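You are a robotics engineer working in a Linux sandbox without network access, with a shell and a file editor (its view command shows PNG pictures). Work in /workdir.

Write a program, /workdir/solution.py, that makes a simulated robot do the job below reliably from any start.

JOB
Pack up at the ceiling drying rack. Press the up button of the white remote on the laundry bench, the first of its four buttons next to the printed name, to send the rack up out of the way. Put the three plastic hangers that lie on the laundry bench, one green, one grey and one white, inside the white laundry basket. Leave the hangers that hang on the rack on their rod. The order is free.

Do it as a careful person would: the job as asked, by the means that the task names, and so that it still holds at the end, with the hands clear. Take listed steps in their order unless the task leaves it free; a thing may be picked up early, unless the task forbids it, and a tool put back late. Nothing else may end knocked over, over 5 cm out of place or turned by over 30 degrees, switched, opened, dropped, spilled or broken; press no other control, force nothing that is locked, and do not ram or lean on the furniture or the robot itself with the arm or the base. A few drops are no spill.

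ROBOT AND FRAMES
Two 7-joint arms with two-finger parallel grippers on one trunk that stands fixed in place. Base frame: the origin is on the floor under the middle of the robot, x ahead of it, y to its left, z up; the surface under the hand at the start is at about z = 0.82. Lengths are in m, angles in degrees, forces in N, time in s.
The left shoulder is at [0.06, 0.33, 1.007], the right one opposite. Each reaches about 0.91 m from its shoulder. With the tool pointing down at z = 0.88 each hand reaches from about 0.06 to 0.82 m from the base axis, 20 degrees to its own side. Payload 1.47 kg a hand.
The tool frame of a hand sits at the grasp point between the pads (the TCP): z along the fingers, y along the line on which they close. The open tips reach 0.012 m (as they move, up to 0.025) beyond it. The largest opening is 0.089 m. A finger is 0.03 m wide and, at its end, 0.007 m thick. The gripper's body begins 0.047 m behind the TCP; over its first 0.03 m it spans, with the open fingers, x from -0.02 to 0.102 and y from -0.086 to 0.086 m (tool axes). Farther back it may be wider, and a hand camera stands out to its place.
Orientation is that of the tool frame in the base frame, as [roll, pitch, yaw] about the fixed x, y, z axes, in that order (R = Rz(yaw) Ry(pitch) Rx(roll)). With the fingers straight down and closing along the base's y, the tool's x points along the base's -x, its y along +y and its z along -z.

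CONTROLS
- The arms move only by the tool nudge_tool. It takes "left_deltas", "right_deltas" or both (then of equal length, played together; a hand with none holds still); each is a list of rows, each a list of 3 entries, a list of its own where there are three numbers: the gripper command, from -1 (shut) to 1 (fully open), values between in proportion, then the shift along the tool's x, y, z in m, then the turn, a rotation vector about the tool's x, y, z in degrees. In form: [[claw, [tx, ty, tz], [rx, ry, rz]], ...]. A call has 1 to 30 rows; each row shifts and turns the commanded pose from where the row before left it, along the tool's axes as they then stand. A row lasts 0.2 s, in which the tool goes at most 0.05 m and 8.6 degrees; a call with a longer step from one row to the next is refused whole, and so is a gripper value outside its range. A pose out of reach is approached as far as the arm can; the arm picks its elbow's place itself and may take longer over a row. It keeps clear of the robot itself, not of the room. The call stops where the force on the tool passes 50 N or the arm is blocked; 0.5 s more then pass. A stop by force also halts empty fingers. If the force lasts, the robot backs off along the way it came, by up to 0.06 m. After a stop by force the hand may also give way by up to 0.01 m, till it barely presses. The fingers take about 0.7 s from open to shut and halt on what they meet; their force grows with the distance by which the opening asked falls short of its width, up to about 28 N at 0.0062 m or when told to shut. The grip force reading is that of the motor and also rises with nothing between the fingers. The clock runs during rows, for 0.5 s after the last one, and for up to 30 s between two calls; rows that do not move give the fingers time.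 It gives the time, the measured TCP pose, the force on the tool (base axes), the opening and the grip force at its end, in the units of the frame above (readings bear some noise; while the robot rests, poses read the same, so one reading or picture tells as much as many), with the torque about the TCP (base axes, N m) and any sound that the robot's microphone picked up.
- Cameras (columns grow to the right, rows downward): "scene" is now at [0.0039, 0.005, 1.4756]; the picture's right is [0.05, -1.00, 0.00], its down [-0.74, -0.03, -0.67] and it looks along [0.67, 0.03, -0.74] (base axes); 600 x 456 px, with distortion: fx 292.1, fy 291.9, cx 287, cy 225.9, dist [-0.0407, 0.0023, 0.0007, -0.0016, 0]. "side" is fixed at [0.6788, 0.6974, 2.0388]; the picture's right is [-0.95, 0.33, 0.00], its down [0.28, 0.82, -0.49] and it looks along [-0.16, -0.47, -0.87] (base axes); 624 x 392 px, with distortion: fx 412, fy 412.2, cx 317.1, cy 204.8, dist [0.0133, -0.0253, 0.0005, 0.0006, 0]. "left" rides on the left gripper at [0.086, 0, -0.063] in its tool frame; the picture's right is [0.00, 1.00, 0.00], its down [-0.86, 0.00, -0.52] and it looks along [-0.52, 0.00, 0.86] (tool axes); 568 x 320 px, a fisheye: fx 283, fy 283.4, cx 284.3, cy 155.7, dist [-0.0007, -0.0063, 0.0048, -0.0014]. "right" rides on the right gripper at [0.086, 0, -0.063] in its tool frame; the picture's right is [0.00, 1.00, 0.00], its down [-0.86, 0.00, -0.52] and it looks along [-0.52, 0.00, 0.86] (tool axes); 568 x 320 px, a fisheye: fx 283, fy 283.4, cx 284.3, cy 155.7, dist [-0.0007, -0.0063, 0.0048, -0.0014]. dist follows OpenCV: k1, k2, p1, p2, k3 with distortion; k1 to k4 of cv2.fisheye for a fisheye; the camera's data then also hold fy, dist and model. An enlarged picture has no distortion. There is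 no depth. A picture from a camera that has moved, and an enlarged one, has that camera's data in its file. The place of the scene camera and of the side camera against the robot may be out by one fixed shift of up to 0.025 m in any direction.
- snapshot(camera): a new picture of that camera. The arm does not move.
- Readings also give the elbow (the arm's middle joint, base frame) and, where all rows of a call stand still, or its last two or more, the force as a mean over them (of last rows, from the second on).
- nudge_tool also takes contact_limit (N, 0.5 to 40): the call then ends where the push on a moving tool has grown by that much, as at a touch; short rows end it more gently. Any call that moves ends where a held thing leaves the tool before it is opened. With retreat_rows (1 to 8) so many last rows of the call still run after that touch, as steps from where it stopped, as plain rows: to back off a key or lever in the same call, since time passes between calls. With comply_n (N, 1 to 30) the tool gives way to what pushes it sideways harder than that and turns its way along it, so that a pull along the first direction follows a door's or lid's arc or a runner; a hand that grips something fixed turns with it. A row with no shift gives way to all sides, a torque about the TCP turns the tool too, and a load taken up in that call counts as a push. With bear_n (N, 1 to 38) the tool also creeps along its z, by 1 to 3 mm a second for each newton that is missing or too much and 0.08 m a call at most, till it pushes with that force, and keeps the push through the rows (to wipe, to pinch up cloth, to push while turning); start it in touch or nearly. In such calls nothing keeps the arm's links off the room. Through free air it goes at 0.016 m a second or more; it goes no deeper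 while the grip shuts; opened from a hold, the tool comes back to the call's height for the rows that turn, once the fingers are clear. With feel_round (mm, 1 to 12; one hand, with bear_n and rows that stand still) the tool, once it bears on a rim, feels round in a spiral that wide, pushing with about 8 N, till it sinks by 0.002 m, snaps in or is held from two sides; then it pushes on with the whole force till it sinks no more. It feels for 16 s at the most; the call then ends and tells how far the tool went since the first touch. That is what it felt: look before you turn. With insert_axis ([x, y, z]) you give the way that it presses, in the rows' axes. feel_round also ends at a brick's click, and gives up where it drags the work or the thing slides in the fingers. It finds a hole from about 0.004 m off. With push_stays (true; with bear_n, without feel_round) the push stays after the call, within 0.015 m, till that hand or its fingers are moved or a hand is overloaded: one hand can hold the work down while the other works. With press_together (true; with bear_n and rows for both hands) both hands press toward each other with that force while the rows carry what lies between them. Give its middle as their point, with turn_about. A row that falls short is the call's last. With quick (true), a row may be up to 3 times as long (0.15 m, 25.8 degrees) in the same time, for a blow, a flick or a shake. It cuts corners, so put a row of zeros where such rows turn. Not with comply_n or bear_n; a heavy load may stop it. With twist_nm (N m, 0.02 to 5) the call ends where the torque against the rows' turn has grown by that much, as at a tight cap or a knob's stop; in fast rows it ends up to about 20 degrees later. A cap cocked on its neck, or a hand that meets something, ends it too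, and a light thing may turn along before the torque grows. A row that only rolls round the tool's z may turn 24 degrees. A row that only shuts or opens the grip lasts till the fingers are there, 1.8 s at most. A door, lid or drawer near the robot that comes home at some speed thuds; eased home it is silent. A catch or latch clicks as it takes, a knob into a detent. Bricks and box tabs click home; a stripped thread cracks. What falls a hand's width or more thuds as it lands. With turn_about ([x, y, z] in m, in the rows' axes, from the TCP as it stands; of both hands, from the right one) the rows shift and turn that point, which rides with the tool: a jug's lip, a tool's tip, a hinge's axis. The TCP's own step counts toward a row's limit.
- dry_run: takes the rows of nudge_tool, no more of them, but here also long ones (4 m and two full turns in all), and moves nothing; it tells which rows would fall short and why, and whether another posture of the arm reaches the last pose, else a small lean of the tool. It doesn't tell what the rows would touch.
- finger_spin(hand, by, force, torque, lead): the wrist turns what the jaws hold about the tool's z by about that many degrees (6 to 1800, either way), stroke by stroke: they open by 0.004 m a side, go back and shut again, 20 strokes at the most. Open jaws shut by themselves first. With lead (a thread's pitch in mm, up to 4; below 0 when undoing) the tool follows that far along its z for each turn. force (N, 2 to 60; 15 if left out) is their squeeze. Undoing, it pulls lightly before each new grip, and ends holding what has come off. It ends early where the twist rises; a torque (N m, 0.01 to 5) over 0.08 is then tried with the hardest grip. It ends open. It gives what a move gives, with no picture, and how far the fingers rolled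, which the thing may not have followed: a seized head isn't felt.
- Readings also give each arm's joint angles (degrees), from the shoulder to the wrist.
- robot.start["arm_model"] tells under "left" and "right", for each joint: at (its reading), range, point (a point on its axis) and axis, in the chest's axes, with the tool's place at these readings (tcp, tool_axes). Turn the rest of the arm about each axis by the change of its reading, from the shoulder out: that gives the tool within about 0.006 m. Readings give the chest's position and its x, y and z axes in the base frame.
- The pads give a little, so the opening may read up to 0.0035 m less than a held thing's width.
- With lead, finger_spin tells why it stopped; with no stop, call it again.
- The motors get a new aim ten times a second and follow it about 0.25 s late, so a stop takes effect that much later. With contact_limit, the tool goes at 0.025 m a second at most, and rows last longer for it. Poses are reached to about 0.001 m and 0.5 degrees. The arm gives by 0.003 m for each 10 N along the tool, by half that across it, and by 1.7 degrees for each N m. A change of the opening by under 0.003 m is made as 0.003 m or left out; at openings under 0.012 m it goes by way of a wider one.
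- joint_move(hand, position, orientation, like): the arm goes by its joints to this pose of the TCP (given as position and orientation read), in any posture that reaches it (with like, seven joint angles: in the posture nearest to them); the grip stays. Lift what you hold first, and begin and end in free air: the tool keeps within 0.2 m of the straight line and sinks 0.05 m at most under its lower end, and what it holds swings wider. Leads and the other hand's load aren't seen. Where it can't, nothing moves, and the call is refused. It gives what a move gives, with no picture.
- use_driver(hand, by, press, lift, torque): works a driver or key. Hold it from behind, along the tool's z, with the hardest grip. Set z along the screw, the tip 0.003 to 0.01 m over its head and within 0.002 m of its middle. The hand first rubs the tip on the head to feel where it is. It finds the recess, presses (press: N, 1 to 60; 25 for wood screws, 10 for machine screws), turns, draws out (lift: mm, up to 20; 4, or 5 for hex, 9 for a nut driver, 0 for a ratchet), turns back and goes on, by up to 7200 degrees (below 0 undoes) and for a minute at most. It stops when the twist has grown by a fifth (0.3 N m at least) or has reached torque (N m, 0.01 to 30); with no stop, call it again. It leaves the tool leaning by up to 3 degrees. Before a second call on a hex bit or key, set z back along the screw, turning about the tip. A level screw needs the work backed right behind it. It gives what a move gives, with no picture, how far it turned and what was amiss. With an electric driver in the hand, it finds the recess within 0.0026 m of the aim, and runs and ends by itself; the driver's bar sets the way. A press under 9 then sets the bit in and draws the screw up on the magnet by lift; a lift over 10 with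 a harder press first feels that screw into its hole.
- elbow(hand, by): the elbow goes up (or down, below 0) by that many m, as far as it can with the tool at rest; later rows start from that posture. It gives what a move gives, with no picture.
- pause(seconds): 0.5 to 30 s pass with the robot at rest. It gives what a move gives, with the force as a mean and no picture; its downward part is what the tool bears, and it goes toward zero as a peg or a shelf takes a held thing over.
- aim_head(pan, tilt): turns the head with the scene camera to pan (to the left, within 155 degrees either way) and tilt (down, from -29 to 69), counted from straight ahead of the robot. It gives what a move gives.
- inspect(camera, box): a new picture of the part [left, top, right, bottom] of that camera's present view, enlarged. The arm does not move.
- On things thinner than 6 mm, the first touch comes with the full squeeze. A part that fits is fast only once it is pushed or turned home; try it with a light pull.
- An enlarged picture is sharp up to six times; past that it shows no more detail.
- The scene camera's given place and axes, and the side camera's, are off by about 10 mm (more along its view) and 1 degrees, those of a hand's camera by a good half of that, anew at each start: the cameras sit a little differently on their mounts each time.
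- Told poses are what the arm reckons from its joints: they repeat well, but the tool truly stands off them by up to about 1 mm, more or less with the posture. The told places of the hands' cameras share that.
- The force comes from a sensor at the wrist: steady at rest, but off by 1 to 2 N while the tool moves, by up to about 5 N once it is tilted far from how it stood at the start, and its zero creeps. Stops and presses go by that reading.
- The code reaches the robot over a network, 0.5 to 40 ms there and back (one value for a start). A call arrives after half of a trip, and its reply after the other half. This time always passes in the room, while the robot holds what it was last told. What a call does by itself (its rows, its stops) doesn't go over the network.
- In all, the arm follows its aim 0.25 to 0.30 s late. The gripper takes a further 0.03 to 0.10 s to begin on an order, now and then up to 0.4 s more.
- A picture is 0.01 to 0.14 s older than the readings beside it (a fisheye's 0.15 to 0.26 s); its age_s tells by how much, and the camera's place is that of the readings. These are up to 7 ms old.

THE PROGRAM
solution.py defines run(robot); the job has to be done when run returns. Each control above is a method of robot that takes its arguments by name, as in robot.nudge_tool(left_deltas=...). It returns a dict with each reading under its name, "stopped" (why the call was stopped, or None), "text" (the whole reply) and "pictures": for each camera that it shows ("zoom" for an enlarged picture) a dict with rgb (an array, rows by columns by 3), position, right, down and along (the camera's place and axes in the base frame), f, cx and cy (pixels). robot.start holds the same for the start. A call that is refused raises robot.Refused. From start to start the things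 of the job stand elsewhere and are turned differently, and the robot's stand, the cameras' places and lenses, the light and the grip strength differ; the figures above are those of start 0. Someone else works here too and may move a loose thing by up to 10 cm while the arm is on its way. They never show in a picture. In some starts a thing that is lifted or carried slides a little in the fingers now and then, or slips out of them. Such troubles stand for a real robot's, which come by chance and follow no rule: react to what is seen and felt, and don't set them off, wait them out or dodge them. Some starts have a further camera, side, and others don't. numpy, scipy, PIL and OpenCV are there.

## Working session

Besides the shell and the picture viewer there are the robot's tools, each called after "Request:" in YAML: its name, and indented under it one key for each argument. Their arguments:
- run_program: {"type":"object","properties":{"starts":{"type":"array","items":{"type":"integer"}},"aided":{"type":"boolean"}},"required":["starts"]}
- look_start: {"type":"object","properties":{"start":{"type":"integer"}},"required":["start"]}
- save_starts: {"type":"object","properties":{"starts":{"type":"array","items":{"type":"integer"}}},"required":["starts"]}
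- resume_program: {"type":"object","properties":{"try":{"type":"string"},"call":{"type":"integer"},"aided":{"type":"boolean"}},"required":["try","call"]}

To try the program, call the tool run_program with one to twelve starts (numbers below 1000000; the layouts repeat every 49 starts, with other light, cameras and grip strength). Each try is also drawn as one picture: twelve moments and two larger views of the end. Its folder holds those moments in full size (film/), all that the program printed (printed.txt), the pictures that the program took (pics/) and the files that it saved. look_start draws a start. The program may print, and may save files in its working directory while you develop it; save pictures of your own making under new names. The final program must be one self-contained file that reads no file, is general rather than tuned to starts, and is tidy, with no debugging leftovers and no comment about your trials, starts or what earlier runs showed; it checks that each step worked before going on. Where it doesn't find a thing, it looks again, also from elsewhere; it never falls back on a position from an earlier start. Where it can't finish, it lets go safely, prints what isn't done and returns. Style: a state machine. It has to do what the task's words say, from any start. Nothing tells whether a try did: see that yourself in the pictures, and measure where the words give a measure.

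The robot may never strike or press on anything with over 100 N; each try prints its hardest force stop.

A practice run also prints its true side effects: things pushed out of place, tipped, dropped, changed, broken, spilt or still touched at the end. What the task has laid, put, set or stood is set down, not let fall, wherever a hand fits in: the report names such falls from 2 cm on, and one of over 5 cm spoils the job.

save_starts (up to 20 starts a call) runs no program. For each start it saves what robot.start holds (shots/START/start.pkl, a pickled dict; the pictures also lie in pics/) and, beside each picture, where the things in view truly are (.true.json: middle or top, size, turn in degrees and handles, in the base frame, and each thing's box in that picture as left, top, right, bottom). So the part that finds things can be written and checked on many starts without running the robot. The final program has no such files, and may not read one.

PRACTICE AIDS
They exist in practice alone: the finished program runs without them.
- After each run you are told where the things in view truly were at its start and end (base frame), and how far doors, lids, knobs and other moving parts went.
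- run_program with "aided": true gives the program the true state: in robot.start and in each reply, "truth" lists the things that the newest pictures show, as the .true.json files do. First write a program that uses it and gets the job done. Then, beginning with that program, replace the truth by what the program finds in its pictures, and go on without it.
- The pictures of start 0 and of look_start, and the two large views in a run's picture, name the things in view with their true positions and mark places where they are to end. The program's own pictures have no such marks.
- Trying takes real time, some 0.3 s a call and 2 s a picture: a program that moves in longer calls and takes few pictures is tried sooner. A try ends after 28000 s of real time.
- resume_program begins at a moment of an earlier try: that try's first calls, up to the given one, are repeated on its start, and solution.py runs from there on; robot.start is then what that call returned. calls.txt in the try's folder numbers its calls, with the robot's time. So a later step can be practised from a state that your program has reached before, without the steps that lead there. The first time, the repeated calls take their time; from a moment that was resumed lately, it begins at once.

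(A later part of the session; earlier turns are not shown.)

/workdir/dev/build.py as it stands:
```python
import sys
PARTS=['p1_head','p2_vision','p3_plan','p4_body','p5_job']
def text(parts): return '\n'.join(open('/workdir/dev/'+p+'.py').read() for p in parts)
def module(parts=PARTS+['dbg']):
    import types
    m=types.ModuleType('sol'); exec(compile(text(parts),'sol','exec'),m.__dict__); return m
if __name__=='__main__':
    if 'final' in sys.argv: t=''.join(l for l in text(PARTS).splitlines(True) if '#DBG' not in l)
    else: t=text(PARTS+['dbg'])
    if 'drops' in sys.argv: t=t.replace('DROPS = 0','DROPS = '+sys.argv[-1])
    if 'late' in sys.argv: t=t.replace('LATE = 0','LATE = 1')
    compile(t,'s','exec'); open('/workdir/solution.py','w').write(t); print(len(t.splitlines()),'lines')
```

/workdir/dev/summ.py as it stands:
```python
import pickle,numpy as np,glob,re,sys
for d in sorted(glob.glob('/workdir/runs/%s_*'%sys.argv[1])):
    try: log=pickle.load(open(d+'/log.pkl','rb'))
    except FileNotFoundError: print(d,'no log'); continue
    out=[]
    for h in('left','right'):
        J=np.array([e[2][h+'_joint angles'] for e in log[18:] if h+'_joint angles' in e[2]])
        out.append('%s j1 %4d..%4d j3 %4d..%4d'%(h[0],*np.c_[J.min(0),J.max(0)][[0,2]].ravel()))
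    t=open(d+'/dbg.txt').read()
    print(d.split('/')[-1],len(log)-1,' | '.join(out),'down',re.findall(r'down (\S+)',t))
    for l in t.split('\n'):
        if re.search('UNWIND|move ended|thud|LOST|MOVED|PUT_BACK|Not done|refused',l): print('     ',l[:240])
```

Request:
run_program:
  starts: [799095,779181,966143,252951,374383,616329,181996,298121,962933,728376,828797,850484]

```text
start 799095: the program ran to its end; ended at 215 s after 118 calls; force stops 0; side effects: none; picture: runs/033_start799095/film.png
truly, at the start (base frame, m): plastic hanger middle [0.445, -0.41, 0.823], turned -89.0 degrees; laundry basket middle [0.664, 0.035, 0.955], turned -2.0 degrees; plastic hanger middle [0.675, -0.398, 0.823], turned -89.0 degrees; plastic hanger middle [0.467, 0.45, 0.823], turned -89.0 degrees
truly, at the end (base frame, m): rack up button middle [0.674, 0.33, 0.836], slid to -0.0 (shut 0.0, open 0.002); plastic hanger middle [0.668, 0.019, 0.834], turned 178.0 degrees; laundry basket middle [0.664, 0.035, 0.955], turned -2.0 degrees; plastic hanger middle [0.666, 0.021, 0.84], turned 178.0 degrees; plastic hanger middle [0.664, 0.051, 0.827], turned 0.0 degrees; rack light button middle [0.599, 0.33, 0.836], slid to -0.0 (shut 0.0, open 0.002); rack down button middle [0.624, 0.33, 0.836], slid to -0.0 (shut 0.0, open 0.002); rack stop button middle [0.649, 0.33, 0.836], slid to -0.0 (shut 0.0, open 0.002); drying rack remote middle [0.64, 0.322, 0.827], turned -90.0 degrees; peg jaw middle [0.694, -0.57, 0.825], turned to -0.0 degrees (shut 0.0, open 16.0); clothes peg middle [0.688, -0.576, 0.825], turned -14.0 degrees
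truly, parts that move: peg jaw turns from 0 (shut) to 16 (open) degrees: -0 at the start, -0 to -0 on the way, -0 at the end; rack up button slides from 0 (shut) to 2 (open) mm: -0 at the start, -0 to 1.5 on the way, -0 at the end; rack stop button slides from 0 (shut) to 2 (open) mm: -0 at the start, -0 to -0 on the way, -0 at the end; rack down button slides from 0 (shut) to 2 (open) mm: -0 at the start, -0 to -0 on the way, -0 at the end; rack light button slides from 0 (shut) to 2 (open) mm: -0 at the start, -0 to -0 on the way, -0 at the end; fan swing button slides from 0 (shut) to 2 (open) mm: -0 at the start, -0 to -0 on the way, -0 at the end; fan speed button slides from 0 (shut) to 2 (open) mm: -0 at the start, -0 to -0 on the way, -0 at the end; fan remote power button slides from 0 (shut) to 2 (open) mm: -0 at the start, -0 to -0 on the way, -0 at the end
The rack is up and the hangers lie in the basket.

start 779181: the simulator could not run this start; take another

start 966143: the program ran to its end; ended at 208 s after 118 calls; force stops 0; side effects: none; picture: runs/033_start966143/film.png
truly, at the start (base frame, m): rack up button middle [0.69, 0.3, 0.836], slid to -0.0 (shut 0.0, open 0.002); plastic hanger middle [0.401, -0.42, 0.823], turned -94.0 degrees; laundry basket middle [0.495, 0.005, 0.955], turned -4.0 degrees; plastic hanger middle [0.632, -0.426, 0.823], turned -94.0 degrees; plastic hanger middle [0.493, 0.436, 0.823], turned -94.0 degrees
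truly, at the end (base frame, m): rack up button middle [0.69, 0.299, 0.836], slid to -0.0 (shut 0.0, open 0.002); plastic hanger middle [0.496, -0.02, 0.834], turned 174.0 degrees; laundry basket middle [0.495, 0.005, 0.955], turned -4.0 degrees; plastic hanger middle [0.496, -0.01, 0.84], turned 175.0 degrees; plastic hanger middle [0.493, 0.02, 0.827], turned -8.0 degrees; rack light button middle [0.615, 0.305, 0.836], slid to -0.0 (shut 0.0, open 0.002); peg jaw middle [0.637, -0.599, 0.825], turned to -0.0 degrees (shut 0.0, open 16.0); clothes peg middle [0.631, -0.605, 0.825], turned -19.0 degrees; rack down button middle [0.64, 0.303, 0.836], slid to -0.0 (shut 0.0, open 0.002); rack stop button middle [0.665, 0.301, 0.836], slid to -0.0 (shut 0.0, open 0.002); drying rack remote middle [0.655, 0.294, 0.827], turned -94.0 degrees; clothes peg middle [0.716, -0.564, 0.825], turned -74.0 degrees
truly, parts that move: rack up button slides from 0 (shut) to 2 (open) mm: -0 at the start, -0 to 1.5 on the way, -0 at the end; rack light button slides from 0 (shut) to 2 (open) mm: -0 at the start, -0 to -0 on the way, -0 at the end; rack down button slides from 0 (shut) to 2 (open) mm: -0 at the start, -0 to -0 on the way, -0 at the end; rack stop button slides from 0 (shut) to 2 (open) mm: -0 at the start, -0 to -0 on the way, -0 at the end; peg jaw turns from 0 (shut) to 16 (open) degrees: -0 at the start, -0 to -0 on the way, -0 at the end; fan swing button slides from 0 (shut) to 2 (open) mm: -0 at the start, -0 to -0 on the way, -0 at the end; fan speed button slides from 0 (shut) to 2 (open) mm: -0 at the start, -0 to -0 on the way, -0 at the end; fan remote power button slides from 0 (shut) to 2 (open) mm: -0 at the start, -0 to -0 on the way, -0 at the end
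The rack is up and the hangers lie in the basket.

start 252951: the program ran to its end; ended at 218 s after 119 calls; force stops 0; side effects: none; picture: runs/033_start252951/film.png
truly, at the start (base frame, m): plastic hanger middle [0.384, -0.417, 0.823], turned -95.0 degrees; laundry basket middle [0.513, 0.0, 0.955], turned -2.0 degrees; plastic hanger middle [0.614, -0.426, 0.823], turned -95.0 degrees; plastic hanger middle [0.486, 0.438, 0.823], turned -95.0 degrees
truly, at the end (base frame, m): rack up button middle [0.681, 0.299, 0.836], slid to -0.0 (shut 0.0, open 0.002); plastic hanger middle [0.506, -0.02, 0.84], turned 180.0 degrees; laundry basket middle [0.513, 0.0, 0.955], turned -2.0 degrees; plastic hanger middle [0.516, -0.022, 0.834], turned 178.0 degrees; plastic hanger middle [0.516, 0.012, 0.827], turned -6.0 degrees; rack light button middle [0.606, 0.305, 0.836], slid to -0.0 (shut 0.0, open 0.002); peg jaw middle [0.618, -0.599, 0.825], turned to -0.0 degrees (shut 0.0, open 16.0); clothes peg middle [0.611, -0.604, 0.825], turned -20.0 degrees; rack down button middle [0.631, 0.303, 0.836], slid to -0.0 (shut 0.0, open 0.002); rack stop button middle [0.656, 0.301, 0.836], slid to -0.0 (shut 0.0, open 0.002); drying rack remote middle [0.646, 0.294, 0.827], turned -95.0 degrees; clothes peg middle [0.697, -0.564, 0.825], turned -75.0 degrees; peg jaw middle [0.706, -0.567, 0.825], turned to -0.0 degrees (shut 0.0, open 16.0)
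truly, parts that move: peg jaw turns from 0 (shut) to 16 (open) degrees: -0 at the start, -0 to -0 on the way, -0 at the end; peg jaw turns from 0 (shut) to 16 (open) degrees: -0 at the start, -0 to -0 on the way, -0 at the end; rack up button slides from 0 (shut) to 2 (open) mm: -0 at the start, -0 to 1.5 on the way, -0 at the end; rack stop button slides from 0 (shut) to 2 (open) mm: -0 at the start, -0 to -0 on the way, -0 at the end; rack down button slides from 0 (shut) to 2 (open) mm: -0 at the start, -0 to -0 on the way, -0 at the end; rack light button slides from 0 (shut) to 2 (open) mm: -0 at the start, -0 to -0 on the way, -0 at the end; fan swing button slides from 0 (shut) to 2 (open) mm: -0 at the start, -0 to -0 on the way, -0 at the end; fan speed button slides from 0 (shut) to 2 (open) mm: -0 at the start, -0 to -0 on the way, -0 at the end
The rack is up and the hangers lie in the basket.

start 374383: the program ran to its end; ended at 94 s after 45 calls; force stops 0; side effects: none; picture: runs/033_start374383/film.png
truly, at the start (base frame, m): plastic hanger middle [0.401, -0.505, 0.823], turned -95.0 degrees; laundry basket middle [0.368, -0.01, 0.958], turned 156.0 degrees; plastic hanger middle [0.631, -0.516, 0.823], turned -95.0 degrees; plastic hanger middle [0.514, 0.355, 0.823], turned -94.0 degrees
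truly, at the end (base frame, m): rack up button middle [0.704, 0.208, 0.836], slid to -0.0 (shut 0.0, open 0.002); plastic hanger middle [0.401, -0.505, 0.823], turned -95.0 degrees; laundry basket middle [0.368, -0.01, 0.958], turned 156.0 degrees; plastic hanger middle [0.631, -0.516, 0.823], turned -95.0 degrees; plastic hanger middle [0.514, 0.355, 0.823], turned -94.0 degrees; peg jaw middle [0.633, -0.69, 0.825], turned to -0.0 degrees (shut 0.0, open 16.0)
truly, parts that move: peg jaw turns from 0 (shut) to 16 (open) degrees: -0 at the start, -0 to -0 on the way, -0 at the end; rack up button slides from 0 (shut) to 2 (open) mm: -0 at the start, -0 to 1.5 on the way, -0 at the end; rack stop button slides from 0 (shut) to 2 (open) mm: -0 at the start, -0 to -0 on the way, -0 at the end; rack down button slides from 0 (shut) to 2 (open) mm: -0 at the start, -0 to -0 on the way, -0 at the end; rack light button slides from 0 (shut) to 2 (open) mm: -0 at the start, -0 to -0 on the way, -0 at the end; fan swing button slides from 0 (shut) to 2 (open) mm: -0 at the start, -0 to -0 on the way, -0 at the end; fan speed button slides from 0 (shut) to 2 (open) mm: -0 at the start, -0 to -0 on the way, -0 at the end; fan remote power button slides from 0 (shut) to 2 (open) mm: -0 at the start, -0 to -0 on the way, -0 at the end
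Not done: no upright basket was found, so the hangers still lie on the bench.

start 616329: the program ran to its end; ended at 212 s after 118 calls; force stops 0; side effects: none; picture: runs/033_start616329/film.png
truly, at the start (base frame, m): plastic hanger middle [0.426, -0.427, 0.823], turned -95.0 degrees; laundry basket middle [0.572, -0.016, 0.955], turned 176.0 degrees; plastic hanger middle [0.656, -0.438, 0.823], turned -95.0 degrees; plastic hanger middle [0.535, 0.427, 0.823], turned -95.0 degrees
truly, at the end (base frame, m): rack up button middle [0.729, 0.286, 0.836], slid to -0.0 (shut 0.0, open 0.002); plastic hanger middle [0.587, -0.037, 0.834], turned 175.0 degrees; laundry basket middle [0.572, -0.016, 0.955], turned 176.0 degrees; plastic hanger middle [0.59, -0.038, 0.84], turned 175.0 degrees; plastic hanger middle [0.573, 0.001, 0.827], turned -2.0 degrees; peg jaw middle [0.658, -0.612, 0.825], turned to -0.0 degrees (shut 0.0, open 16.0); clothes peg middle [0.651, -0.617, 0.825], turned -20.0 degrees; rack light button middle [0.655, 0.293, 0.836], slid to -0.0 (shut 0.0, open 0.002); rack down button middle [0.679, 0.291, 0.836], slid to -0.0 (shut 0.0, open 0.002)
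truly, parts that move: peg jaw turns from 0 (shut) to 16 (open) degrees: -0 at the start, -0 to -0 on the way, -0 at the end; rack up button slides from 0 (shut) to 2 (open) mm: -0 at the start, -0 to 1.5 on the way, -0 at the end; rack stop button slides from 0 (shut) to 2 (open) mm: -0 at the start, -0 to -0 on the way, -0 at the end; rack down button slides from 0 (shut) to 2 (open) mm: -0 at the start, -0 to -0 on the way, -0 at the end; rack light button slides from 0 (shut) to 2 (open) mm: -0 at the start, -0 to -0 on the way, -0 at the end; fan swing button slides from 0 (shut) to 2 (open) mm: -0 at the start, -0 to -0 on the way, -0 at the end; fan speed button slides from 0 (shut) to 2 (open) mm: -0 at the start, -0 to -0 on the way, -0 at the end; fan remote power button slides from 0 (shut) to 2 (open) mm: -0 at the start, -0 to -0 on the way, -0 at the end
The rack is up and the hangers lie in the basket.

start 181996: the program ran to its end; ended at 213 s after 120 calls; force stops 0; side effects: none; picture: runs/033_start181996/film.png
truly, at the start (base frame, m): rack up button middle [0.69, 0.3, 0.836], slid to -0.0 (shut 0.0, open 0.002); plastic hanger middle [0.401, -0.42, 0.823], turned -94.0 degrees; laundry basket middle [0.495, 0.005, 0.955], turned -4.0 degrees; plastic hanger middle [0.632, -0.426, 0.823], turned -94.0 degrees; plastic hanger middle [0.493, 0.436, 0.823], turned -94.0 degrees
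truly, at the end (base frame, m): rack up button middle [0.689, 0.3, 0.836], slid to -0.0 (shut 0.0, open 0.002); plastic hanger middle [0.492, -0.015, 0.834], turned 178.0 degrees; laundry basket middle [0.495, 0.005, 0.955], turned -4.0 degrees; plastic hanger middle [0.499, -0.013, 0.84], turned 174.0 degrees; plastic hanger middle [0.495, 0.019, 0.827], turned -9.0 degrees; rack light button middle [0.614, 0.305, 0.836], slid to -0.0 (shut 0.0, open 0.002); peg jaw middle [0.637, -0.599, 0.825], turned to -0.0 degrees (shut 0.0, open 16.0); clothes peg middle [0.631, -0.605, 0.825], turned -19.0 degrees; rack down button middle [0.639, 0.303, 0.836], slid to -0.0 (shut 0.0, open 0.002); rack stop button middle [0.664, 0.302, 0.836], slid to -0.0 (shut 0.0, open 0.002); drying rack remote middle [0.654, 0.294, 0.827], turned -94.0 degrees; clothes peg middle [0.716, -0.564, 0.825], turned -74.0 degrees
truly, parts that move: rack up button slides from 0 (shut) to 2 (open) mm: -0 at the start, -0 to 1.5 on the way, -0 at the end; rack light button slides from 0 (shut) to 2 (open) mm: -0 at the start, -0 to -0 on the way, -0 at the end; rack down button slides from 0 (shut) to 2 (open) mm: -0 at the start, -0 to -0 on the way, -0 at the end; rack stop button slides from 0 (shut) to 2 (open) mm: -0 at the start, -0 to -0 on the way, -0 at the end; peg jaw turns from 0 (shut) to 16 (open) degrees: -0 at the start, -0 to -0 on the way, -0 at the end; fan swing button slides from 0 (shut) to 2 (open) mm: -0 at the start, -0 to -0 on the way, -0 at the end; fan speed button slides from 0 (shut) to 2 (open) mm: -0 at the start, -0 to -0 on the way, -0 at the end; fan remote power button slides from 0 (shut) to 2 (open) mm: -0 at the start, -0 to -0 on the way, -0 at the end
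The rack is up and the hangers lie in the basket.

start 298121: the program ran to its end; ended at 214 s after 119 calls; force stops 0; side effects: none; picture: runs/033_start298121/film.png
truly, at the start (base frame, m): plastic hanger middle [0.505, -0.36, 0.823], turned -84.0 degrees; laundry basket middle [0.647, 0.09, 0.955], turned 9.0 degrees; plastic hanger middle [0.733, -0.327, 0.823], turned -84.0 degrees; plastic hanger middle [0.448, 0.499, 0.823], turned -84.0 degrees
truly, at the end (base frame, m): rack up button middle [0.666, 0.398, 0.836], slid to -0.0 (shut 0.0, open 0.002); plastic hanger middle [0.65, 0.076, 0.834], turned -172.0 degrees; laundry basket middle [0.647, 0.09, 0.955], turned 9.0 degrees; plastic hanger middle [0.65, 0.076, 0.84], turned -172.0 degrees; plastic hanger middle [0.646, 0.107, 0.827], turned 10.0 degrees; rack light button middle [0.591, 0.39, 0.836], slid to -0.0 (shut 0.0, open 0.002); rack down button middle [0.616, 0.393, 0.836], slid to -0.0 (shut 0.0, open 0.002); rack stop button middle [0.641, 0.395, 0.836], slid to -0.0 (shut 0.0, open 0.002); drying rack remote middle [0.633, 0.387, 0.827], turned -84.0 degrees
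truly, parts that move: rack up button slides from 0 (shut) to 2 (open) mm: -0 at the start, -0 to 1.5 on the way, -0 at the end; rack stop button slides from 0 (shut) to 2 (open) mm: -0 at the start, -0 to -0 on the way, -0 at the end; rack down button slides from 0 (shut) to 2 (open) mm: -0 at the start, -0 to -0 on the way, -0 at the end; rack light button slides from 0 (shut) to 2 (open) mm: -0 at the start, -0 to -0 on the way, -0 at the end; fan swing button slides from 0 (shut) to 2 (open) mm: -0 at the start, -0 to -0 on the way, -0 at the end; fan speed button slides from 0 (shut) to 2 (open) mm: -0 at the start, -0 to -0 on the way, -0 at the end; fan remote power button slides from 0 (shut) to 2 (open) mm: -0 at the start, -0 to -0 on the way, -0 at the end; peg jaw turns from 0 (shut) to 16 (open) degrees: -0 at the start, -0 to -0 on the way, -0 at the end
The rack is up and the hangers lie in the basket.

start 962933: the program ran to its end; ended at 209 s after 118 calls; force stops 0; side effects: none; picture: runs/033_start962933/film.png
truly, at the start (base frame, m): plastic hanger middle [0.487, -0.436, 0.823], turned -88.0 degrees; laundry basket middle [0.534, -0.004, 0.955], turned 2.0 degrees; plastic hanger middle [0.716, -0.417, 0.823], turned -88.0 degrees; plastic hanger middle [0.486, 0.425, 0.823], turned -88.0 degrees
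truly, at the end (base frame, m): rack up button middle [0.697, 0.31, 0.836], slid to -0.0 (shut 0.0, open 0.002); plastic hanger middle [0.54, -0.021, 0.834], turned -176.0 degrees; laundry basket middle [0.534, -0.004, 0.955], turned 2.0 degrees; plastic hanger middle [0.543, -0.02, 0.84], turned -177.0 degrees; plastic hanger middle [0.536, 0.021, 0.827], turned 6.0 degrees; rack light button middle [0.622, 0.308, 0.836], slid to -0.0 (shut 0.0, open 0.002); rack down button middle [0.647, 0.308, 0.836], slid to -0.0 (shut 0.0, open 0.002); rack stop button middle [0.672, 0.309, 0.836], slid to -0.0 (shut 0.0, open 0.002); drying rack remote middle [0.663, 0.301, 0.827], turned -88.0 degrees
truly, parts that move: rack up button slides from 0 (shut) to 2 (open) mm: -0 at the start, -0 to 1.5 on the way, -0 at the end; rack stop button slides from 0 (shut) to 2 (open) mm: -0 at the start, -0 to -0 on the way, -0 at the end; rack down button slides from 0 (shut) to 2 (open) mm: -0 at the start, -0 to -0 on the way, -0 at the end; rack light button slides from 0 (shut) to 2 (open) mm: -0 at the start, -0 to -0 on the way, -0 at the end; fan swing button slides from 0 (shut) to 2 (open) mm: -0 at the start, -0 to -0 on the way, -0 at the end; fan speed button slides from 0 (shut) to 2 (open) mm: -0 at the start, -0 to -0 on the way, -0 at the end; fan remote power button slides from 0 (shut) to 2 (open) mm: -0 at the start, -0 to -0 on the way, -0 at the end; peg jaw turns from 0 (shut) to 16 (open) degrees: -0 at the start, -0 to -0 on the way, -0 at the end
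The rack is up and the hangers lie in the basket.

start 728376: the program ran to its end; ended at 210 s after 118 calls; force stops 0; side effects: none; picture: runs/033_start728376/film.png
truly, at the start (base frame, m): plastic hanger middle [0.5, -0.409, 0.823], turned -92.0 degrees; laundry basket middle [0.577, 0.019, 0.955], turned -2.0 degrees; plastic hanger middle [0.731, -0.406, 0.823], turned -92.0 degrees; plastic hanger middle [0.558, 0.45, 0.823], turned -92.0 degrees
truly, at the end (base frame, m): rack up button middle [0.76, 0.321, 0.836], slid to -0.0 (shut 0.0, open 0.002); plastic hanger middle [0.575, 0.005, 0.834], turned 177.0 degrees; laundry basket middle [0.577, 0.019, 0.955], turned -2.0 degrees; plastic hanger middle [0.575, 0.004, 0.84], turned 178.0 degrees; plastic hanger middle [0.579, 0.032, 0.827], turned 0.0 degrees; rack light button middle [0.685, 0.324, 0.836], slid to -0.0 (shut 0.0, open 0.002); rack down button middle [0.71, 0.323, 0.836], slid to -0.0 (shut 0.0, open 0.002)
truly, parts that move: rack up button slides from 0 (shut) to 2 (open) mm: -0 at the start, -0 to 1.5 on the way, -0 at the end; rack stop button slides from 0 (shut) to 2 (open) mm: -0 at the start, -0 to -0 on the way, -0 at the end; rack down button slides from 0 (shut) to 2 (open) mm: -0 at the start, -0 to -0 on the way, -0 at the end; rack light button slides from 0 (shut) to 2 (open) mm: -0 at the start, -0 to -0 on the way, -0 at the end; fan swing button slides from 0 (shut) to 2 (open) mm: -0 at the start, -0 to -0 on the way, -0 at the end; fan speed button slides from 0 (shut) to 2 (open) mm: -0 at the start, -0 to -0 on the way, -0 at the end; fan remote power button slides from 0 (shut) to 2 (open) mm: -0 at the start, -0 to -0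 on the way, -0 at the end; peg jaw turns from 0 (shut) to 16 (open) degrees: -0 at the start, -0 to -0 on the way, -0 at the end
The rack is up and the hangers lie in the basket.

start 828797: the program ran to its end; ended at 211 s after 119 calls; force stops 0; side effects: none; picture: runs/033_start828797/film.png
truly, at the start (base frame, m): plastic hanger middle [0.399, -0.479, 0.823], turned -94.0 degrees; laundry basket middle [0.569, -0.054, 0.955], turned 174.0 degrees; plastic hanger middle [0.629, -0.486, 0.823], turned -94.0 degrees; plastic hanger middle [0.493, 0.377, 0.823], turned -94.0 degrees
truly, at the end (base frame, m): rack up button middle [0.69, 0.239, 0.836], slid to -0.0 (shut 0.0, open 0.002); plastic hanger middle [0.574, -0.077, 0.834], turned 172.0 degrees; laundry basket middle [0.569, -0.054, 0.955], turned 174.0 degrees; plastic hanger middle [0.567, -0.069, 0.84], turned 174.0 degrees; plastic hanger middle [0.568, -0.038, 0.827], turned -4.0 degrees; peg jaw middle [0.634, -0.659, 0.825], turned to -0.0 degrees (shut 0.0, open 16.0); rack light button middle [0.616, 0.245, 0.836], slid to -0.0 (shut 0.0, open 0.002); clothes peg middle [0.627, -0.665, 0.825], turned -19.0 degrees; rack down button middle [0.641, 0.243, 0.836], slid to -0.0 (shut 0.0, open 0.002)
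truly, parts that move: peg jaw turns from 0 (shut) to 16 (open) degrees: -0 at the start, -0 to -0 on the way, -0 at the end; rack up button slides from 0 (shut) to 2 (open) mm: -0 at the start, -0 to 1.5 on the way, -0 at the end; rack stop button slides from 0 (shut) to 2 (open) mm: -0 at the start, -0 to -0 on the way, -0 at the end; rack down button slides from 0 (shut) to 2 (open) mm: -0 at the start, -0 to -0 on the way, -0 at the end; rack light button slides from 0 (shut) to 2 (open) mm: -0 at the start, -0 to -0 on the way, -0 at the end; fan swing button slides from 0 (shut) to 2 (open) mm: -0 at the start, -0 to -0 on the way, -0 at the end; fan speed button slides from 0 (shut) to 2 (open) mm: -0 at the start, -0 to -0 on the way, -0 at the end; fan remote power button slides from 0 (shut) to 2 (open) mm: -0 at the start, -0 to -0 on the way, -0 at the end
The rack is up and the hangers lie in the basket.

start 850484: the program ran to its end; ended at 212 s after 118 calls; force stops 0; side effects: none; picture: runs/033_start850484/film.png
truly, at the start (base frame, m): plastic hanger middle [0.5, -0.409, 0.823], turned -92.0 degrees; laundry basket middle [0.577, 0.019, 0.955], turned -2.0 degrees; plastic hanger middle [0.731, -0.406, 0.823], turned -92.0 degrees; plastic hanger middle [0.558, 0.45, 0.823], turned -92.0 degrees
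truly, at the end (base frame, m): rack up button middle [0.759, 0.321, 0.836], slid to -0.0 (shut 0.0, open 0.002); plastic hanger middle [0.583, 0.006, 0.834], turned 178.0 degrees; laundry basket middle [0.577, 0.019, 0.955], turned -2.0 degrees; plastic hanger middle [0.586, 0.004, 0.84], turned 178.0 degrees; plastic hanger middle [0.57, 0.036, 0.827], turned 1.0 degrees; rack light button middle [0.684, 0.323, 0.836], slid to -0.0 (shut 0.0, open 0.002); rack down button middle [0.709, 0.323, 0.836], slid to -0.0 (shut 0.0, open 0.002)
truly, parts that move: rack up button slides from 0 (shut) to 2 (open) mm: -0 at the start, -0 to 1.5 on the way, -0 at the end; rack stop button slides from 0 (shut) to 2 (open) mm: -0 at the start, -0 to -0 on the way, -0 at the end; rack down button slides from 0 (shut) to 2 (open) mm: -0 at the start, -0 to -0 on the way, -0 at the end; rack light button slides from 0 (shut) to 2 (open) mm: -0 at the start, -0 to -0 on the way, -0 at the end; fan swing button slides from 0 (shut) to 2 (open) mm: -0 at the start, -0 to -0 on the way, -0 at the end; fan speed button slides from 0 (shut) to 2 (open) mm: -0 at the start, -0 to -0 on the way, -0 at the end; fan remote power button slides from 0 (shut) to 2 (open) mm: -0 at the start, -0 to -0 on the way, -0 at the end; peg jaw turns from 0 (shut) to 16 (open) degrees: -0 at the start, -0 to -0 on the way, -0 at the end
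The rack is up and the hangers lie in the basket.
```

```bash
cd /workdir/dev && python summ.py 033
```

```text
033_start181996 120 l j1  -17..  28 j3  -12..  13 | r j1  -23..  43 j3  -25..  10 down ['0.0120', '0.0077', '0.0076']
         UNWIND right [14.1, -14.3, -20.4, 99.1, -20.0, 92.4, 83.1] [-23.9, -13.7, 10.7, 99.6, -12.1, 90.0, 76.2]
033_start252951 119 l j1  -25..  24 j3   -7..  20 | r j1  -24..  38 j3  -38..  12 down ['0.0069', '0.0029', '0.0149']
         UNWIND right [21.6, -14.4, -26.5, 98.2, -21.6, 93.6, 84.2] [-24.0, -13.0, 10.9, 98.9, -12.3, 90.7, 76.1]
033_start298121 119 l j1  -15..  21 j3  -28..  12 | r j1  -24..  41 j3  -22..  10 down ['-0.0039', '0.0058', '0.0121']
         UNWIND right [16.1, -14.5, -22.1, 99.0, -20.3, 92.9, 83.5] [-24.2, -13.6, 10.8, 99.6, -12.0, 90.2, 76.2]
033_start374383 45 l j1  -26..   3 j3    1..  24 | r j1  -25..  26 j3  -25..  11 down []
         UNWIND left [-26.9, -42.0, 24.4, 108.9, 6.3, 109.0, 84.1] [-0.6, -36.4, 12.2, 109.0, -2.9, 108.4, 98.4]
         UNWIND right [20.8, -14.7, -25.8, 98.8, -21.6, 93.4, 84.3] [-25.2, -13.4, 11.9, 99.5, -12.0, 90.3, 76.1]
      Not done: no upright basket was found, so the hangers still lie on the bench.
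033_start616329 118 l j1  -23..  27 j3   -4..  23 | r j1  -20..  31 j3  -35..  23 down ['-0.0060', '-0.0063', '-0.0002']
033_start728376 118 l j1  -19..  26 j3   -6..  17 | r j1  -17..  35 j3  -20..  16 down ['-0.0085', '0.0196', '0.0198']
033_start799095 118 l j1  -20..  23 j3  -18..  15 | r j1  -17..  36 j3  -23..  18 down ['-0.0073', '0.0040', '0.0071']
033_start828797 119 l j1  -12..  32 j3  -19..  19 | r j1  -24..  23 j3  -44..  25 down ['0.0007', '0.0001', '0.0143']
         UNWIND left [-22.1, -40.9, 22.4, 109.2, 4.6, 108.6, 86.9] [-0.5, -36.6, 12.3, 109.2, -2.9, 108.3, 98.5]
033_start850484 118 l j1  -29..  20 j3    1..  26 | r j1  -17..  36 j3  -20..  16 down ['-0.0056', '0.0005', '0.0057']
033_start962933 118 l j1  -24..  19 j3  -11..  34 | r j1  -22..  26 j3  -18..  27 down ['-0.0031', '0.0024', '0.0070']
033_start966143 118 l j1  -18..  28 j3  -11..  13 | r j1  -14..  34 j3  -65..  21 down ['0.0108', '0.0102', '0.0107']
```

```bash
cd /workdir/dev && python build.py final && cd .. && md5sum solution.py && diff dev/old/final_026.py solution.py; echo ---; grep -nE "DBG|LATE|\bT\.|open\(|imwrite|truth|pickle" solution.py; awk 'length>120' solution.py; python -m pyflakes solution.py 2>&1 | head -3
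```

```text
1212 lines
451d5108f9cc314b92ea549b6e7348f0  solution.py
9a10
> import contextlib
714a716,718
> MOST_WINDING = 30  # degrees of the shoulder's first joint against the arm's heading
> 
> 
767a772,780
>     def unwind(self, hand):
>         """Turns back a shoulder that has wound toward its stop. The hand keeps its pose, in free air."""
>         joints = self.readings[hand + "_joint angles"]
>         heading = -SIDE[hand] * math.degrees(arm_heading(hand, self.pose(hand)))
>         if abs(joints[0] - heading) > MOST_WINDING:
>             with contextlib.suppress(self.robot.Refused):
>                 self.call("joint_move", hand=hand, like=[heading, joints[1], 0, joints[3], 0, *joints[5:]],
>                           position=self.readings[hand + "_position"], orientation=self.readings[hand + "_orientation"])
> 
811a825
>     PUT_BACK = auto()
829c843
< MOST_MISSES = 6  # at one hanger
---
> MOST_MISSES, MOST_SET_DOWNS = 6, 3  # at one hanger, and with one pinch
854a869
>         self.way_up = []  # the hand's poses as it took the held hanger off the bench
889c904,905
<             self.travel(hand, for_hand(hand, lookout))
---
>             if self.travel(hand, for_hand(hand, lookout)):
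>                 self.body.unwind(hand)
943a960,969
>     def lay_back(self):
>         """Sets the held hanger down on the bench where it lay."""
>         body, hand = self.body, self.hand
>         start, (low, free, out) = body.pose(hand), self.way_up
>         vias = [start, raised(start, max(start[2], CARRY_Z)), raised(out, CARRY_Z), out]
>         if body.move(hand, Planner(hand, self.basket, GRASP_GAP, self.held).path(vias)):
>             body.move(hand, free, step=0.015)
>         body.move_to_height(hand, low[2] - 0.01, step=0.004, contact_limit=TOUCH_FORCE)
>         self.let_go()
> 
1096,1097c1122,1123
<         vias = [raised(pose, start[2] + height) for pose, height in ((free, 0.001), (free, 0.035), (out, 0.07))]
<         body.move(hand, vias, step=0.015)
---
>         self.way_up = [raised(pose, start[2] + height) for pose, height in ((free, 0.001), (free, 0.035), (out, 0.07))]
>         body.move(hand, self.way_up, step=0.015)
1122c1148,1149
<         if self.holds():
---
>         over_bed = np.linalg.norm(body.pose(hand)[:2] - path[-1, :2]) < 0.025
>         if self.holds() and over_bed:
1126,1127c1153,1156
<         too_high = body.pose(hand)[2] - path[-1, 2] > HANGER_THICKNESS * self.packed + 0.02
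<         return State.SET_DOWN if too_high and self.set_down_tries < 3 else State.RELEASE
---
>         height = body.pose(hand)[2] - path[-1, 2] - HANGER_THICKNESS * self.packed
>         if self.set_down_tries < MOST_SET_DOWNS:
>             return State.RELEASE if height < 0.02 else State.SET_DOWN
>         return State.RELEASE if height < 0.04 else State.PUT_BACK
1132a1162,1167
>     def put_back(self):
>         """A hanger that can't be got down into the basket is taken anew from the bench."""
>         self.misses.append(self.pinch())
>         self.lay_back()
>         return State.FIND_HANGER
> 
1161,1162c1196
<             self.body.move_to_height(self.hand, BENCH_Z + TIP_NARROW, step=0.004, contact_limit=TOUCH_FORCE)
<             self.let_go()
---
>             self.lay_back()
---
python3.13: No module named pyflakes
```

Request:
run_program:
  starts: [743581,259981,680635,798383,730259,398817,632604,151931,961303,611149,299117,898546]

```text
start 743581: the program ran to its end; ended at 210 s after 118 calls; force stops 0; side effects: none; picture: runs/034_start743581/film.png
truly, at the start (base frame, m): plastic hanger middle [0.511, -0.4, 0.823], turned -87.0 degrees; laundry basket middle [0.619, 0.045, 0.955], turned 3.0 degrees; plastic hanger middle [0.741, -0.378, 0.823], turned -87.0 degrees; plastic hanger middle [0.498, 0.461, 0.823], turned -87.0 degrees
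truly, at the end (base frame, m): rack up button middle [0.709, 0.349, 0.836], slid to -0.0 (shut 0.0, open 0.002); plastic hanger middle [0.614, 0.016, 0.834], turned 175.0 degrees; laundry basket middle [0.619, 0.045, 0.955], turned 3.0 degrees; plastic hanger middle [0.611, 0.025, 0.84], turned -179.0 degrees; plastic hanger middle [0.62, 0.064, 0.827], turned 5.0 degrees; rack light button middle [0.634, 0.346, 0.836], slid to -0.0 (shut 0.0, open 0.002); rack down button middle [0.659, 0.347, 0.836], slid to -0.0 (shut 0.0, open 0.002); rack stop button middle [0.684, 0.348, 0.836], slid to -0.0 (shut 0.0, open 0.002); drying rack remote middle [0.675, 0.34, 0.827], turned -87.0 degrees
truly, parts that move: rack up button slides from 0 (shut) to 2 (open) mm: -0 at the start, -0 to 1.5 on the way, -0 at the end; rack stop button slides from 0 (shut) to 2 (open) mm: -0 at the start, -0 to -0 on the way, -0 at the end; rack down button slides from 0 (shut) to 2 (open) mm: -0 at the start, -0 to -0 on the way, -0 at the end; rack light button slides from 0 (shut) to 2 (open) mm: -0 at the start, -0 to -0 on the way, -0 at the end; fan swing button slides from 0 (shut) to 2 (open) mm: -0 at the start, -0 to -0 on the way, -0 at the end; fan speed button slides from 0 (shut) to 2 (open) mm: -0 at the start, -0 to -0 on the way, -0 at the end; fan remote power button slides from 0 (shut) to 2 (open) mm: -0 at the start, -0 to -0 on the way, -0 at the end; peg jaw turns from 0 (shut) to 16 (open) degrees: -0 at the start, -0 to -0 on the way, -0 at the end
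The rack is up and the hangers lie in the basket.

start 259981: the program ran to its end; ended at 220 s after 120 calls; force stops 0; side effects: none; picture: runs/034_start259981/film.png
truly, at the start (base frame, m): rack up button middle [0.63, 0.372, 0.836], slid to -0.0 (shut 0.0, open 0.002); plastic hanger middle [0.449, -0.382, 0.823], turned -86.0 degrees; laundry basket middle [0.48, 0.052, 0.955], turned 4.0 degrees; plastic hanger middle [0.678, -0.355, 0.823], turned -86.0 degrees; plastic hanger middle [0.415, 0.478, 0.823], turned -86.0 degrees
truly, at the end (base frame, m): rack up button middle [0.629, 0.372, 0.836], slid to -0.0 (shut 0.0, open 0.002); plastic hanger middle [0.48, 0.037, 0.834], turned -177.0 degrees; laundry basket middle [0.48, 0.052, 0.955], turned 4.0 degrees; plastic hanger middle [0.477, 0.037, 0.84], turned -177.0 degrees; plastic hanger middle [0.48, 0.066, 0.827], turned 2.0 degrees; rack light button middle [0.554, 0.366, 0.836], slid to -0.0 (shut 0.0, open 0.002); rack down button middle [0.579, 0.368, 0.836], slid to -0.0 (shut 0.0, open 0.002); rack stop button middle [0.604, 0.37, 0.836], slid to -0.0 (shut 0.0, open 0.002); drying rack remote middle [0.596, 0.361, 0.827], turned -86.0 degrees; peg jaw middle [0.708, -0.525, 0.825], turned to -0.0 degrees (shut 0.0, open 16.0); clothes peg middle [0.703, -0.532, 0.825], turned -11.0 degrees
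truly, parts that move: rack up button slides from 0 (shut) to 2 (open) mm: -0 at the start, -0 to 1.5 on the way, -0 at the end; rack light button slides from 0 (shut) to 2 (open) mm: -0 at the start, -0 to -0 on the way, -0 at the end; rack down button slides from 0 (shut) to 2 (open) mm: -0 at the start, -0 to -0 on the way, -0 at the end; rack stop button slides from 0 (shut) to 2 (open) mm: -0 at the start, -0 to -0 on the way, -0 at the end; peg jaw turns from 0 (shut) to 16 (open) degrees: -0 at the start, -0 to -0 on the way, -0 at the end; fan swing button slides from 0 (shut) to 2 (open) mm: -0 at the start, -0 to -0 on the way, -0 at the end; fan speed button slides from 0 (shut) to 2 (open) mm: -0 at the start, -0 to -0 on the way, -0 at the end; fan remote power button slides from 0 (shut) to 2 (open) mm: -0 at the start, -0 to -0 on the way, -0 at the end
The rack is up and the hangers lie in the basket.

start 680635: the program ran to its end; ended at 215 s after 119 calls; force stops 0; side effects: none; picture: runs/034_start680635/film.png
truly, at the start (base frame, m): plastic hanger middle [0.444, -0.435, 0.823], turned -89.0 degrees; laundry basket middle [0.498, -0.004, 0.955], turned 1.0 degrees; plastic hanger middle [0.674, -0.421, 0.823], turned -89.0 degrees; plastic hanger middle [0.457, 0.425, 0.823], turned -89.0 degrees
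truly, at the end (base frame, m): rack up button middle [0.665, 0.307, 0.836], slid to -0.0 (shut 0.0, open 0.002); plastic hanger middle [0.502, -0.02, 0.834], turned 179.0 degrees; laundry basket middle [0.498, -0.004, 0.955], turned 1.0 degrees; plastic hanger middle [0.499, -0.019, 0.84], turned -180.0 degrees; plastic hanger middle [0.498, 0.015, 0.827], turned -2.0 degrees; rack light button middle [0.59, 0.306, 0.836], slid to -0.0 (shut 0.0, open 0.002); rack down button middle [0.615, 0.306, 0.836], slid to -0.0 (shut 0.0, open 0.002); rack stop button middle [0.64, 0.307, 0.836], slid to -0.0 (shut 0.0, open 0.002); drying rack remote middle [0.632, 0.299, 0.827], turned -89.0 degrees; peg jaw middle [0.695, -0.593, 0.825], turned to -0.0 degrees (shut 0.0, open 16.0); clothes peg middle [0.689, -0.599, 0.825], turned -14.0 degrees
truly, parts that move: peg jaw turns from 0 (shut) to 16 (open) degrees: -0 at the start, -0 to -0 on the way, -0 at the end; rack up button slides from 0 (shut) to 2 (open) mm: -0 at the start, -0 to 1.5 on the way, -0 at the end; rack stop button slides from 0 (shut) to 2 (open) mm: -0 at the start, -0 to -0 on the way, -0 at the end; rack down button slides from 0 (shut) to 2 (open) mm: -0 at the start, -0 to -0 on the way, -0 at the end; rack light button slides from 0 (shut) to 2 (open) mm: -0 at the start, -0 to -0 on the way, -0 at the end; fan swing button slides from 0 (shut) to 2 (open) mm: -0 at the start, -0 to -0 on the way, -0 at the end; fan speed button slides from 0 (shut) to 2 (open) mm: -0 at the start, -0 to -0 on the way, -0 at the end; fan remote power button slides from 0 (shut) to 2 (open) mm: -0 at the start, -0 to -0 on the way, -0 at the end
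The rack is up and the hangers lie in the basket.

start 798383: the program ran to its end; ended at 214 s after 119 calls; force stops 0; side effects: none; picture: runs/034_start798383/film.png
truly, at the start (base frame, m): rack up button middle [0.715, 0.38, 0.836], slid to -0.0 (shut 0.0, open 0.002); plastic hanger middle [0.518, -0.37, 0.823], turned -87.0 degrees; laundry basket middle [0.558, 0.063, 0.955], turned 3.0 degrees; plastic hanger middle [0.748, -0.348, 0.823], turned -87.0 degrees; plastic hanger middle [0.503, 0.49, 0.823], turned -87.0 degrees
truly, at the end (base frame, m): rack up button middle [0.715, 0.38, 0.836], slid to -0.0 (shut 0.0, open 0.002); plastic hanger middle [0.551, 0.051, 0.834], turned -178.0 degrees; laundry basket middle [0.558, 0.063, 0.955], turned 3.0 degrees; plastic hanger middle [0.558, 0.05, 0.84], turned -177.0 degrees; plastic hanger middle [0.555, 0.078, 0.827], turned 2.0 degrees; rack light button middle [0.64, 0.376, 0.836], slid to -0.0 (shut 0.0, open 0.002); rack down button middle [0.665, 0.377, 0.836], slid to -0.0 (shut 0.0, open 0.002); rack stop button middle [0.69, 0.378, 0.836], slid to -0.0 (shut 0.0, open 0.002); drying rack remote middle [0.682, 0.37, 0.827], turned -87.0 degrees
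truly, parts that move: rack up button slides from 0 (shut) to 2 (open) mm: -0 at the start, -0 to 1.5 on the way, -0 at the end; rack light button slides from 0 (shut) to 2 (open) mm: -0 at the start, -0 to -0 on the way, -0 at the end; rack down button slides from 0 (shut) to 2 (open) mm: -0 at the start, -0 to -0 on the way, -0 at the end; rack stop button slides from 0 (shut) to 2 (open) mm: -0 at the start, -0 to -0 on the way, -0 at the end; fan swing button slides from 0 (shut) to 2 (open) mm: -0 at the start, -0 to -0 on the way, -0 at the end; fan speed button slides from 0 (shut) to 2 (open) mm: -0 at the start, -0 to -0 on the way, -0 at the end; fan remote power button slides from 0 (shut) to 2 (open) mm: -0 at the start, -0 to -0 on the way, -0 at the end; peg jaw turns from 0 (shut) to 16 (open) degrees: -0 at the start, -0 to -0 on the way, -0 at the end
The rack is up and the hangers lie in the basket.

start 730259: the program ran to its end; ended at 213 s after 118 calls; force stops 0; side effects: none; picture: runs/034_start730259/film.png
truly, at the start (base frame, m): plastic hanger middle [0.486, -0.451, 0.823], turned -90.0 degrees; laundry basket middle [0.596, -0.023, 0.955], turned 2.0 degrees; plastic hanger middle [0.716, -0.44, 0.823], turned -90.0 degrees; plastic hanger middle [0.511, 0.409, 0.823], turned -90.0 degrees
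truly, at the end (base frame, m): rack up button middle [0.717, 0.288, 0.836], slid to -0.0 (shut 0.0, open 0.002); plastic hanger middle [0.595, -0.037, 0.834], turned -179.0 degrees; laundry basket middle [0.596, -0.023, 0.955], turned 2.0 degrees; plastic hanger middle [0.597, -0.041, 0.84], turned -179.0 degrees; plastic hanger middle [0.581, -0.007, 0.827], turned 6.0 degrees; rack light button middle [0.642, 0.288, 0.836], slid to -0.0 (shut 0.0, open 0.002); rack down button middle [0.667, 0.288, 0.836], slid to -0.0 (shut 0.0, open 0.002)
truly, parts that move: rack up button slides from 0 (shut) to 2 (open) mm: -0 at the start, -0 to 1.5 on the way, -0 at the end; rack stop button slides from 0 (shut) to 2 (open) mm: -0 at the start, -0 to -0 on the way, -0 at the end; rack down button slides from 0 (shut) to 2 (open) mm: -0 at the start, -0 to -0 on the way, -0 at the end; rack light button slides from 0 (shut) to 2 (open) mm: -0 at the start, -0 to -0 on the way, -0 at the end; fan swing button slides from 0 (shut) to 2 (open) mm: -0 at the start, -0 to -0 on the way, -0 at the end; fan speed button slides from 0 (shut) to 2 (open) mm: -0 at the start, -0 to -0 on the way, -0 at the end; fan remote power button slides from 0 (shut) to 2 (open) mm: -0 at the start, -0 to -0 on the way, -0 at the end; peg jaw turns from 0 (shut) to 16 (open) degrees: -0 at the start, -0 to -0 on the way, -0 at the end
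The rack is up and the hangers lie in the basket.

start 398817: the program ran to its end; ended at 210 s after 118 calls; force stops 0; side effects: none; picture: runs/034_start398817/film.png
truly, at the start (base frame, m): rack up button middle [0.71, 0.349, 0.836], slid to -0.0 (shut 0.0, open 0.002); plastic hanger middle [0.511, -0.4, 0.823], turned -87.0 degrees; laundry basket middle [0.619, 0.045, 0.955], turned 3.0 degrees; plastic hanger middle [0.741, -0.378, 0.823], turned -87.0 degrees; plastic hanger middle [0.498, 0.461, 0.823], turned -87.0 degrees
truly, at the end (base frame, m): rack up button middle [0.709, 0.349, 0.836], slid to -0.0 (shut 0.0, open 0.002); plastic hanger middle [0.612, 0.031, 0.834], turned -179.0 degrees; laundry basket middle [0.619, 0.045, 0.955], turned 3.0 degrees; plastic hanger middle [0.62, 0.025, 0.84], turned -179.0 degrees; plastic hanger middle [0.627, 0.062, 0.827], turned 4.0 degrees; rack light button middle [0.634, 0.346, 0.836], slid to -0.0 (shut 0.0, open 0.002); rack down button middle [0.659, 0.347, 0.836], slid to -0.0 (shut 0.0, open 0.002); rack stop button middle [0.684, 0.348, 0.836], slid to -0.0 (shut 0.0, open 0.002); drying rack remote middle [0.675, 0.34, 0.827], turned -87.0 degrees
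truly, parts that move: rack up button slides from 0 (shut) to 2 (open) mm: -0 at the start, -0 to 1.5 on the way, -0 at the end; rack light button slides from 0 (shut) to 2 (open) mm: -0 at the start, -0 to -0 on the way, -0 at the end; rack down button slides from 0 (shut) to 2 (open) mm: -0 at the start, -0 to -0 on the way, -0 at the end; rack stop button slides from 0 (shut) to 2 (open) mm: -0 at the start, -0 to -0 on the way, -0 at the end; fan swing button slides from 0 (shut) to 2 (open) mm: -0 at the start, -0 to -0 on the way, -0 at the end; fan speed button slides from 0 (shut) to 2 (open) mm: -0 at the start, -0 to -0 on the way, -0 at the end; fan remote power button slides from 0 (shut) to 2 (open) mm: -0 at the start, -0 to -0 on the way, -0 at the end; peg jaw turns from 0 (shut) to 16 (open) degrees: -0 at the start, -0 to -0 on the way, -0 at the end
The rack is up and the hangers lie in the basket.

start 632604: the program ran to its end; ended at 212 s after 118 calls; force stops 0; side effects: none; picture: runs/034_start632604/film.png
truly, at the start (base frame, m): rack up button middle [0.685, 0.317, 0.836], slid to -0.0 (shut 0.0, open 0.002); plastic hanger middle [0.477, -0.43, 0.823], turned -88.0 degrees; laundry basket middle [0.573, 0.011, 0.955], turned -173.0 degrees; plastic hanger middle [0.707, -0.411, 0.823], turned -88.0 degrees; plastic hanger middle [0.474, 0.431, 0.823], turned -88.0 degrees
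truly, at the end (base frame, m): rack up button middle [0.684, 0.317, 0.836], slid to -0.0 (shut 0.0, open 0.002); plastic hanger middle [0.573, -0.004, 0.834], turned -174.0 degrees; laundry basket middle [0.573, 0.011, 0.955], turned -173.0 degrees; plastic hanger middle [0.577, -0.002, 0.84], turned -173.0 degrees; plastic hanger middle [0.57, 0.021, 0.827], turned 7.0 degrees; rack light button middle [0.609, 0.314, 0.836], slid to -0.0 (shut 0.0, open 0.002); rack down button middle [0.634, 0.315, 0.836], slid to -0.0 (shut 0.0, open 0.002); rack stop button middle [0.659, 0.316, 0.836], slid to -0.0 (shut 0.0, open 0.002); drying rack remote middle [0.651, 0.307, 0.827], turned -88.0 degrees
truly, parts that move: rack up button slides from 0 (shut) to 2 (open) mm: -0 at the start, -0 to 1.5 on the way, -0 at the end; rack light button slides from 0 (shut) to 2 (open) mm: -0 at the start, -0 to -0 on the way, -0 at the end; rack down button slides from 0 (shut) to 2 (open) mm: -0 at the start, -0 to -0 on the way, -0 at the end; rack stop button slides from 0 (shut) to 2 (open) mm: -0 at the start, -0 to -0 on the way, -0 at the end; fan swing button slides from 0 (shut) to 2 (open) mm: -0 at the start, -0 to -0 on the way, -0 at the end; fan speed button slides from 0 (shut) to 2 (open) mm: -0 at the start, -0 to -0 on the way, -0 at the end; fan remote power button slides from 0 (shut) to 2 (open) mm: -0 at the start, -0 to -0 on the way, -0 at the end; peg jaw turns from 0 (shut) to 16 (open) degrees: -0 at the start, -0 to -0 on the way, -0 at the end
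The rack is up and the hangers lie in the basket.

start 151931: the program ran to its end; ended at 214 s after 119 calls; force stops 0; side effects: none; picture: runs/034_start151931/film.png
truly, at the start (base frame, m): rack up button middle [0.68, 0.317, 0.836], slid to -0.0 (shut 0.0, open 0.002); plastic hanger middle [0.436, -0.419, 0.823], turned -91.0 degrees; laundry basket middle [0.503, 0.01, 0.955], turned -1.0 degrees; plastic hanger middle [0.666, -0.411, 0.823], turned -91.0 degrees; plastic hanger middle [0.474, 0.441, 0.823], turned -91.0 degrees
truly, at the end (base frame, m): rack up button middle [0.679, 0.317, 0.836], slid to -0.0 (shut 0.0, open 0.002); plastic hanger middle [0.511, -0.003, 0.834], turned -176.0 degrees; laundry basket middle [0.503, 0.01, 0.955], turned -1.0 degrees; plastic hanger middle [0.504, -0.002, 0.84], turned -177.0 degrees; plastic hanger middle [0.505, 0.034, 0.827], turned -5.0 degrees; rack light button middle [0.604, 0.318, 0.836], slid to -0.0 (shut 0.0, open 0.002); rack down button middle [0.629, 0.317, 0.836], slid to -0.0 (shut 0.0, open 0.002); rack stop button middle [0.654, 0.317, 0.836], slid to -0.0 (shut 0.0, open 0.002); drying rack remote middle [0.645, 0.309, 0.827], turned -91.0 degrees; peg jaw middle [0.683, -0.584, 0.825], turned to -0.0 degrees (shut 0.0, open 16.0); clothes peg middle [0.676, -0.589, 0.825], turned -16.0 degrees
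truly, parts that move: rack up button slides from 0 (shut) to 2 (open) mm: -0 at the start, -0 to 1.5 on the way, -0 at the end; rack light button slides from 0 (shut) to 2 (open) mm: -0 at the start, -0 to -0 on the way, -0 at the end; rack down button slides from 0 (shut) to 2 (open) mm: -0 at the start, -0 to -0 on the way, -0 at the end; rack stop button slides from 0 (shut) to 2 (open) mm: -0 at the start, -0 to -0 on the way, -0 at the end; peg jaw turns from 0 (shut) to 16 (open) degrees: -0 at the start, -0 to -0 on the way, -0 at the end; fan swing button slides from 0 (shut) to 2 (open) mm: -0 at the start, -0 to -0 on the way, -0 at the end; fan speed button slides from 0 (shut) to 2 (open) mm: -0 at the start, -0 to -0 on the way, -0 at the end; fan remote power button slides from 0 (shut) to 2 (open) mm: -0 at the start, -0 to -0 on the way, -0 at the end
The rack is up and the hangers lie in the basket.

start 961303: the simulator could not run this start; take another

start 611149: the simulator could not run this start; take another

start 299117: the simulator could not run this start; take another

start 898546: the simulator could not run this start; take another
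```

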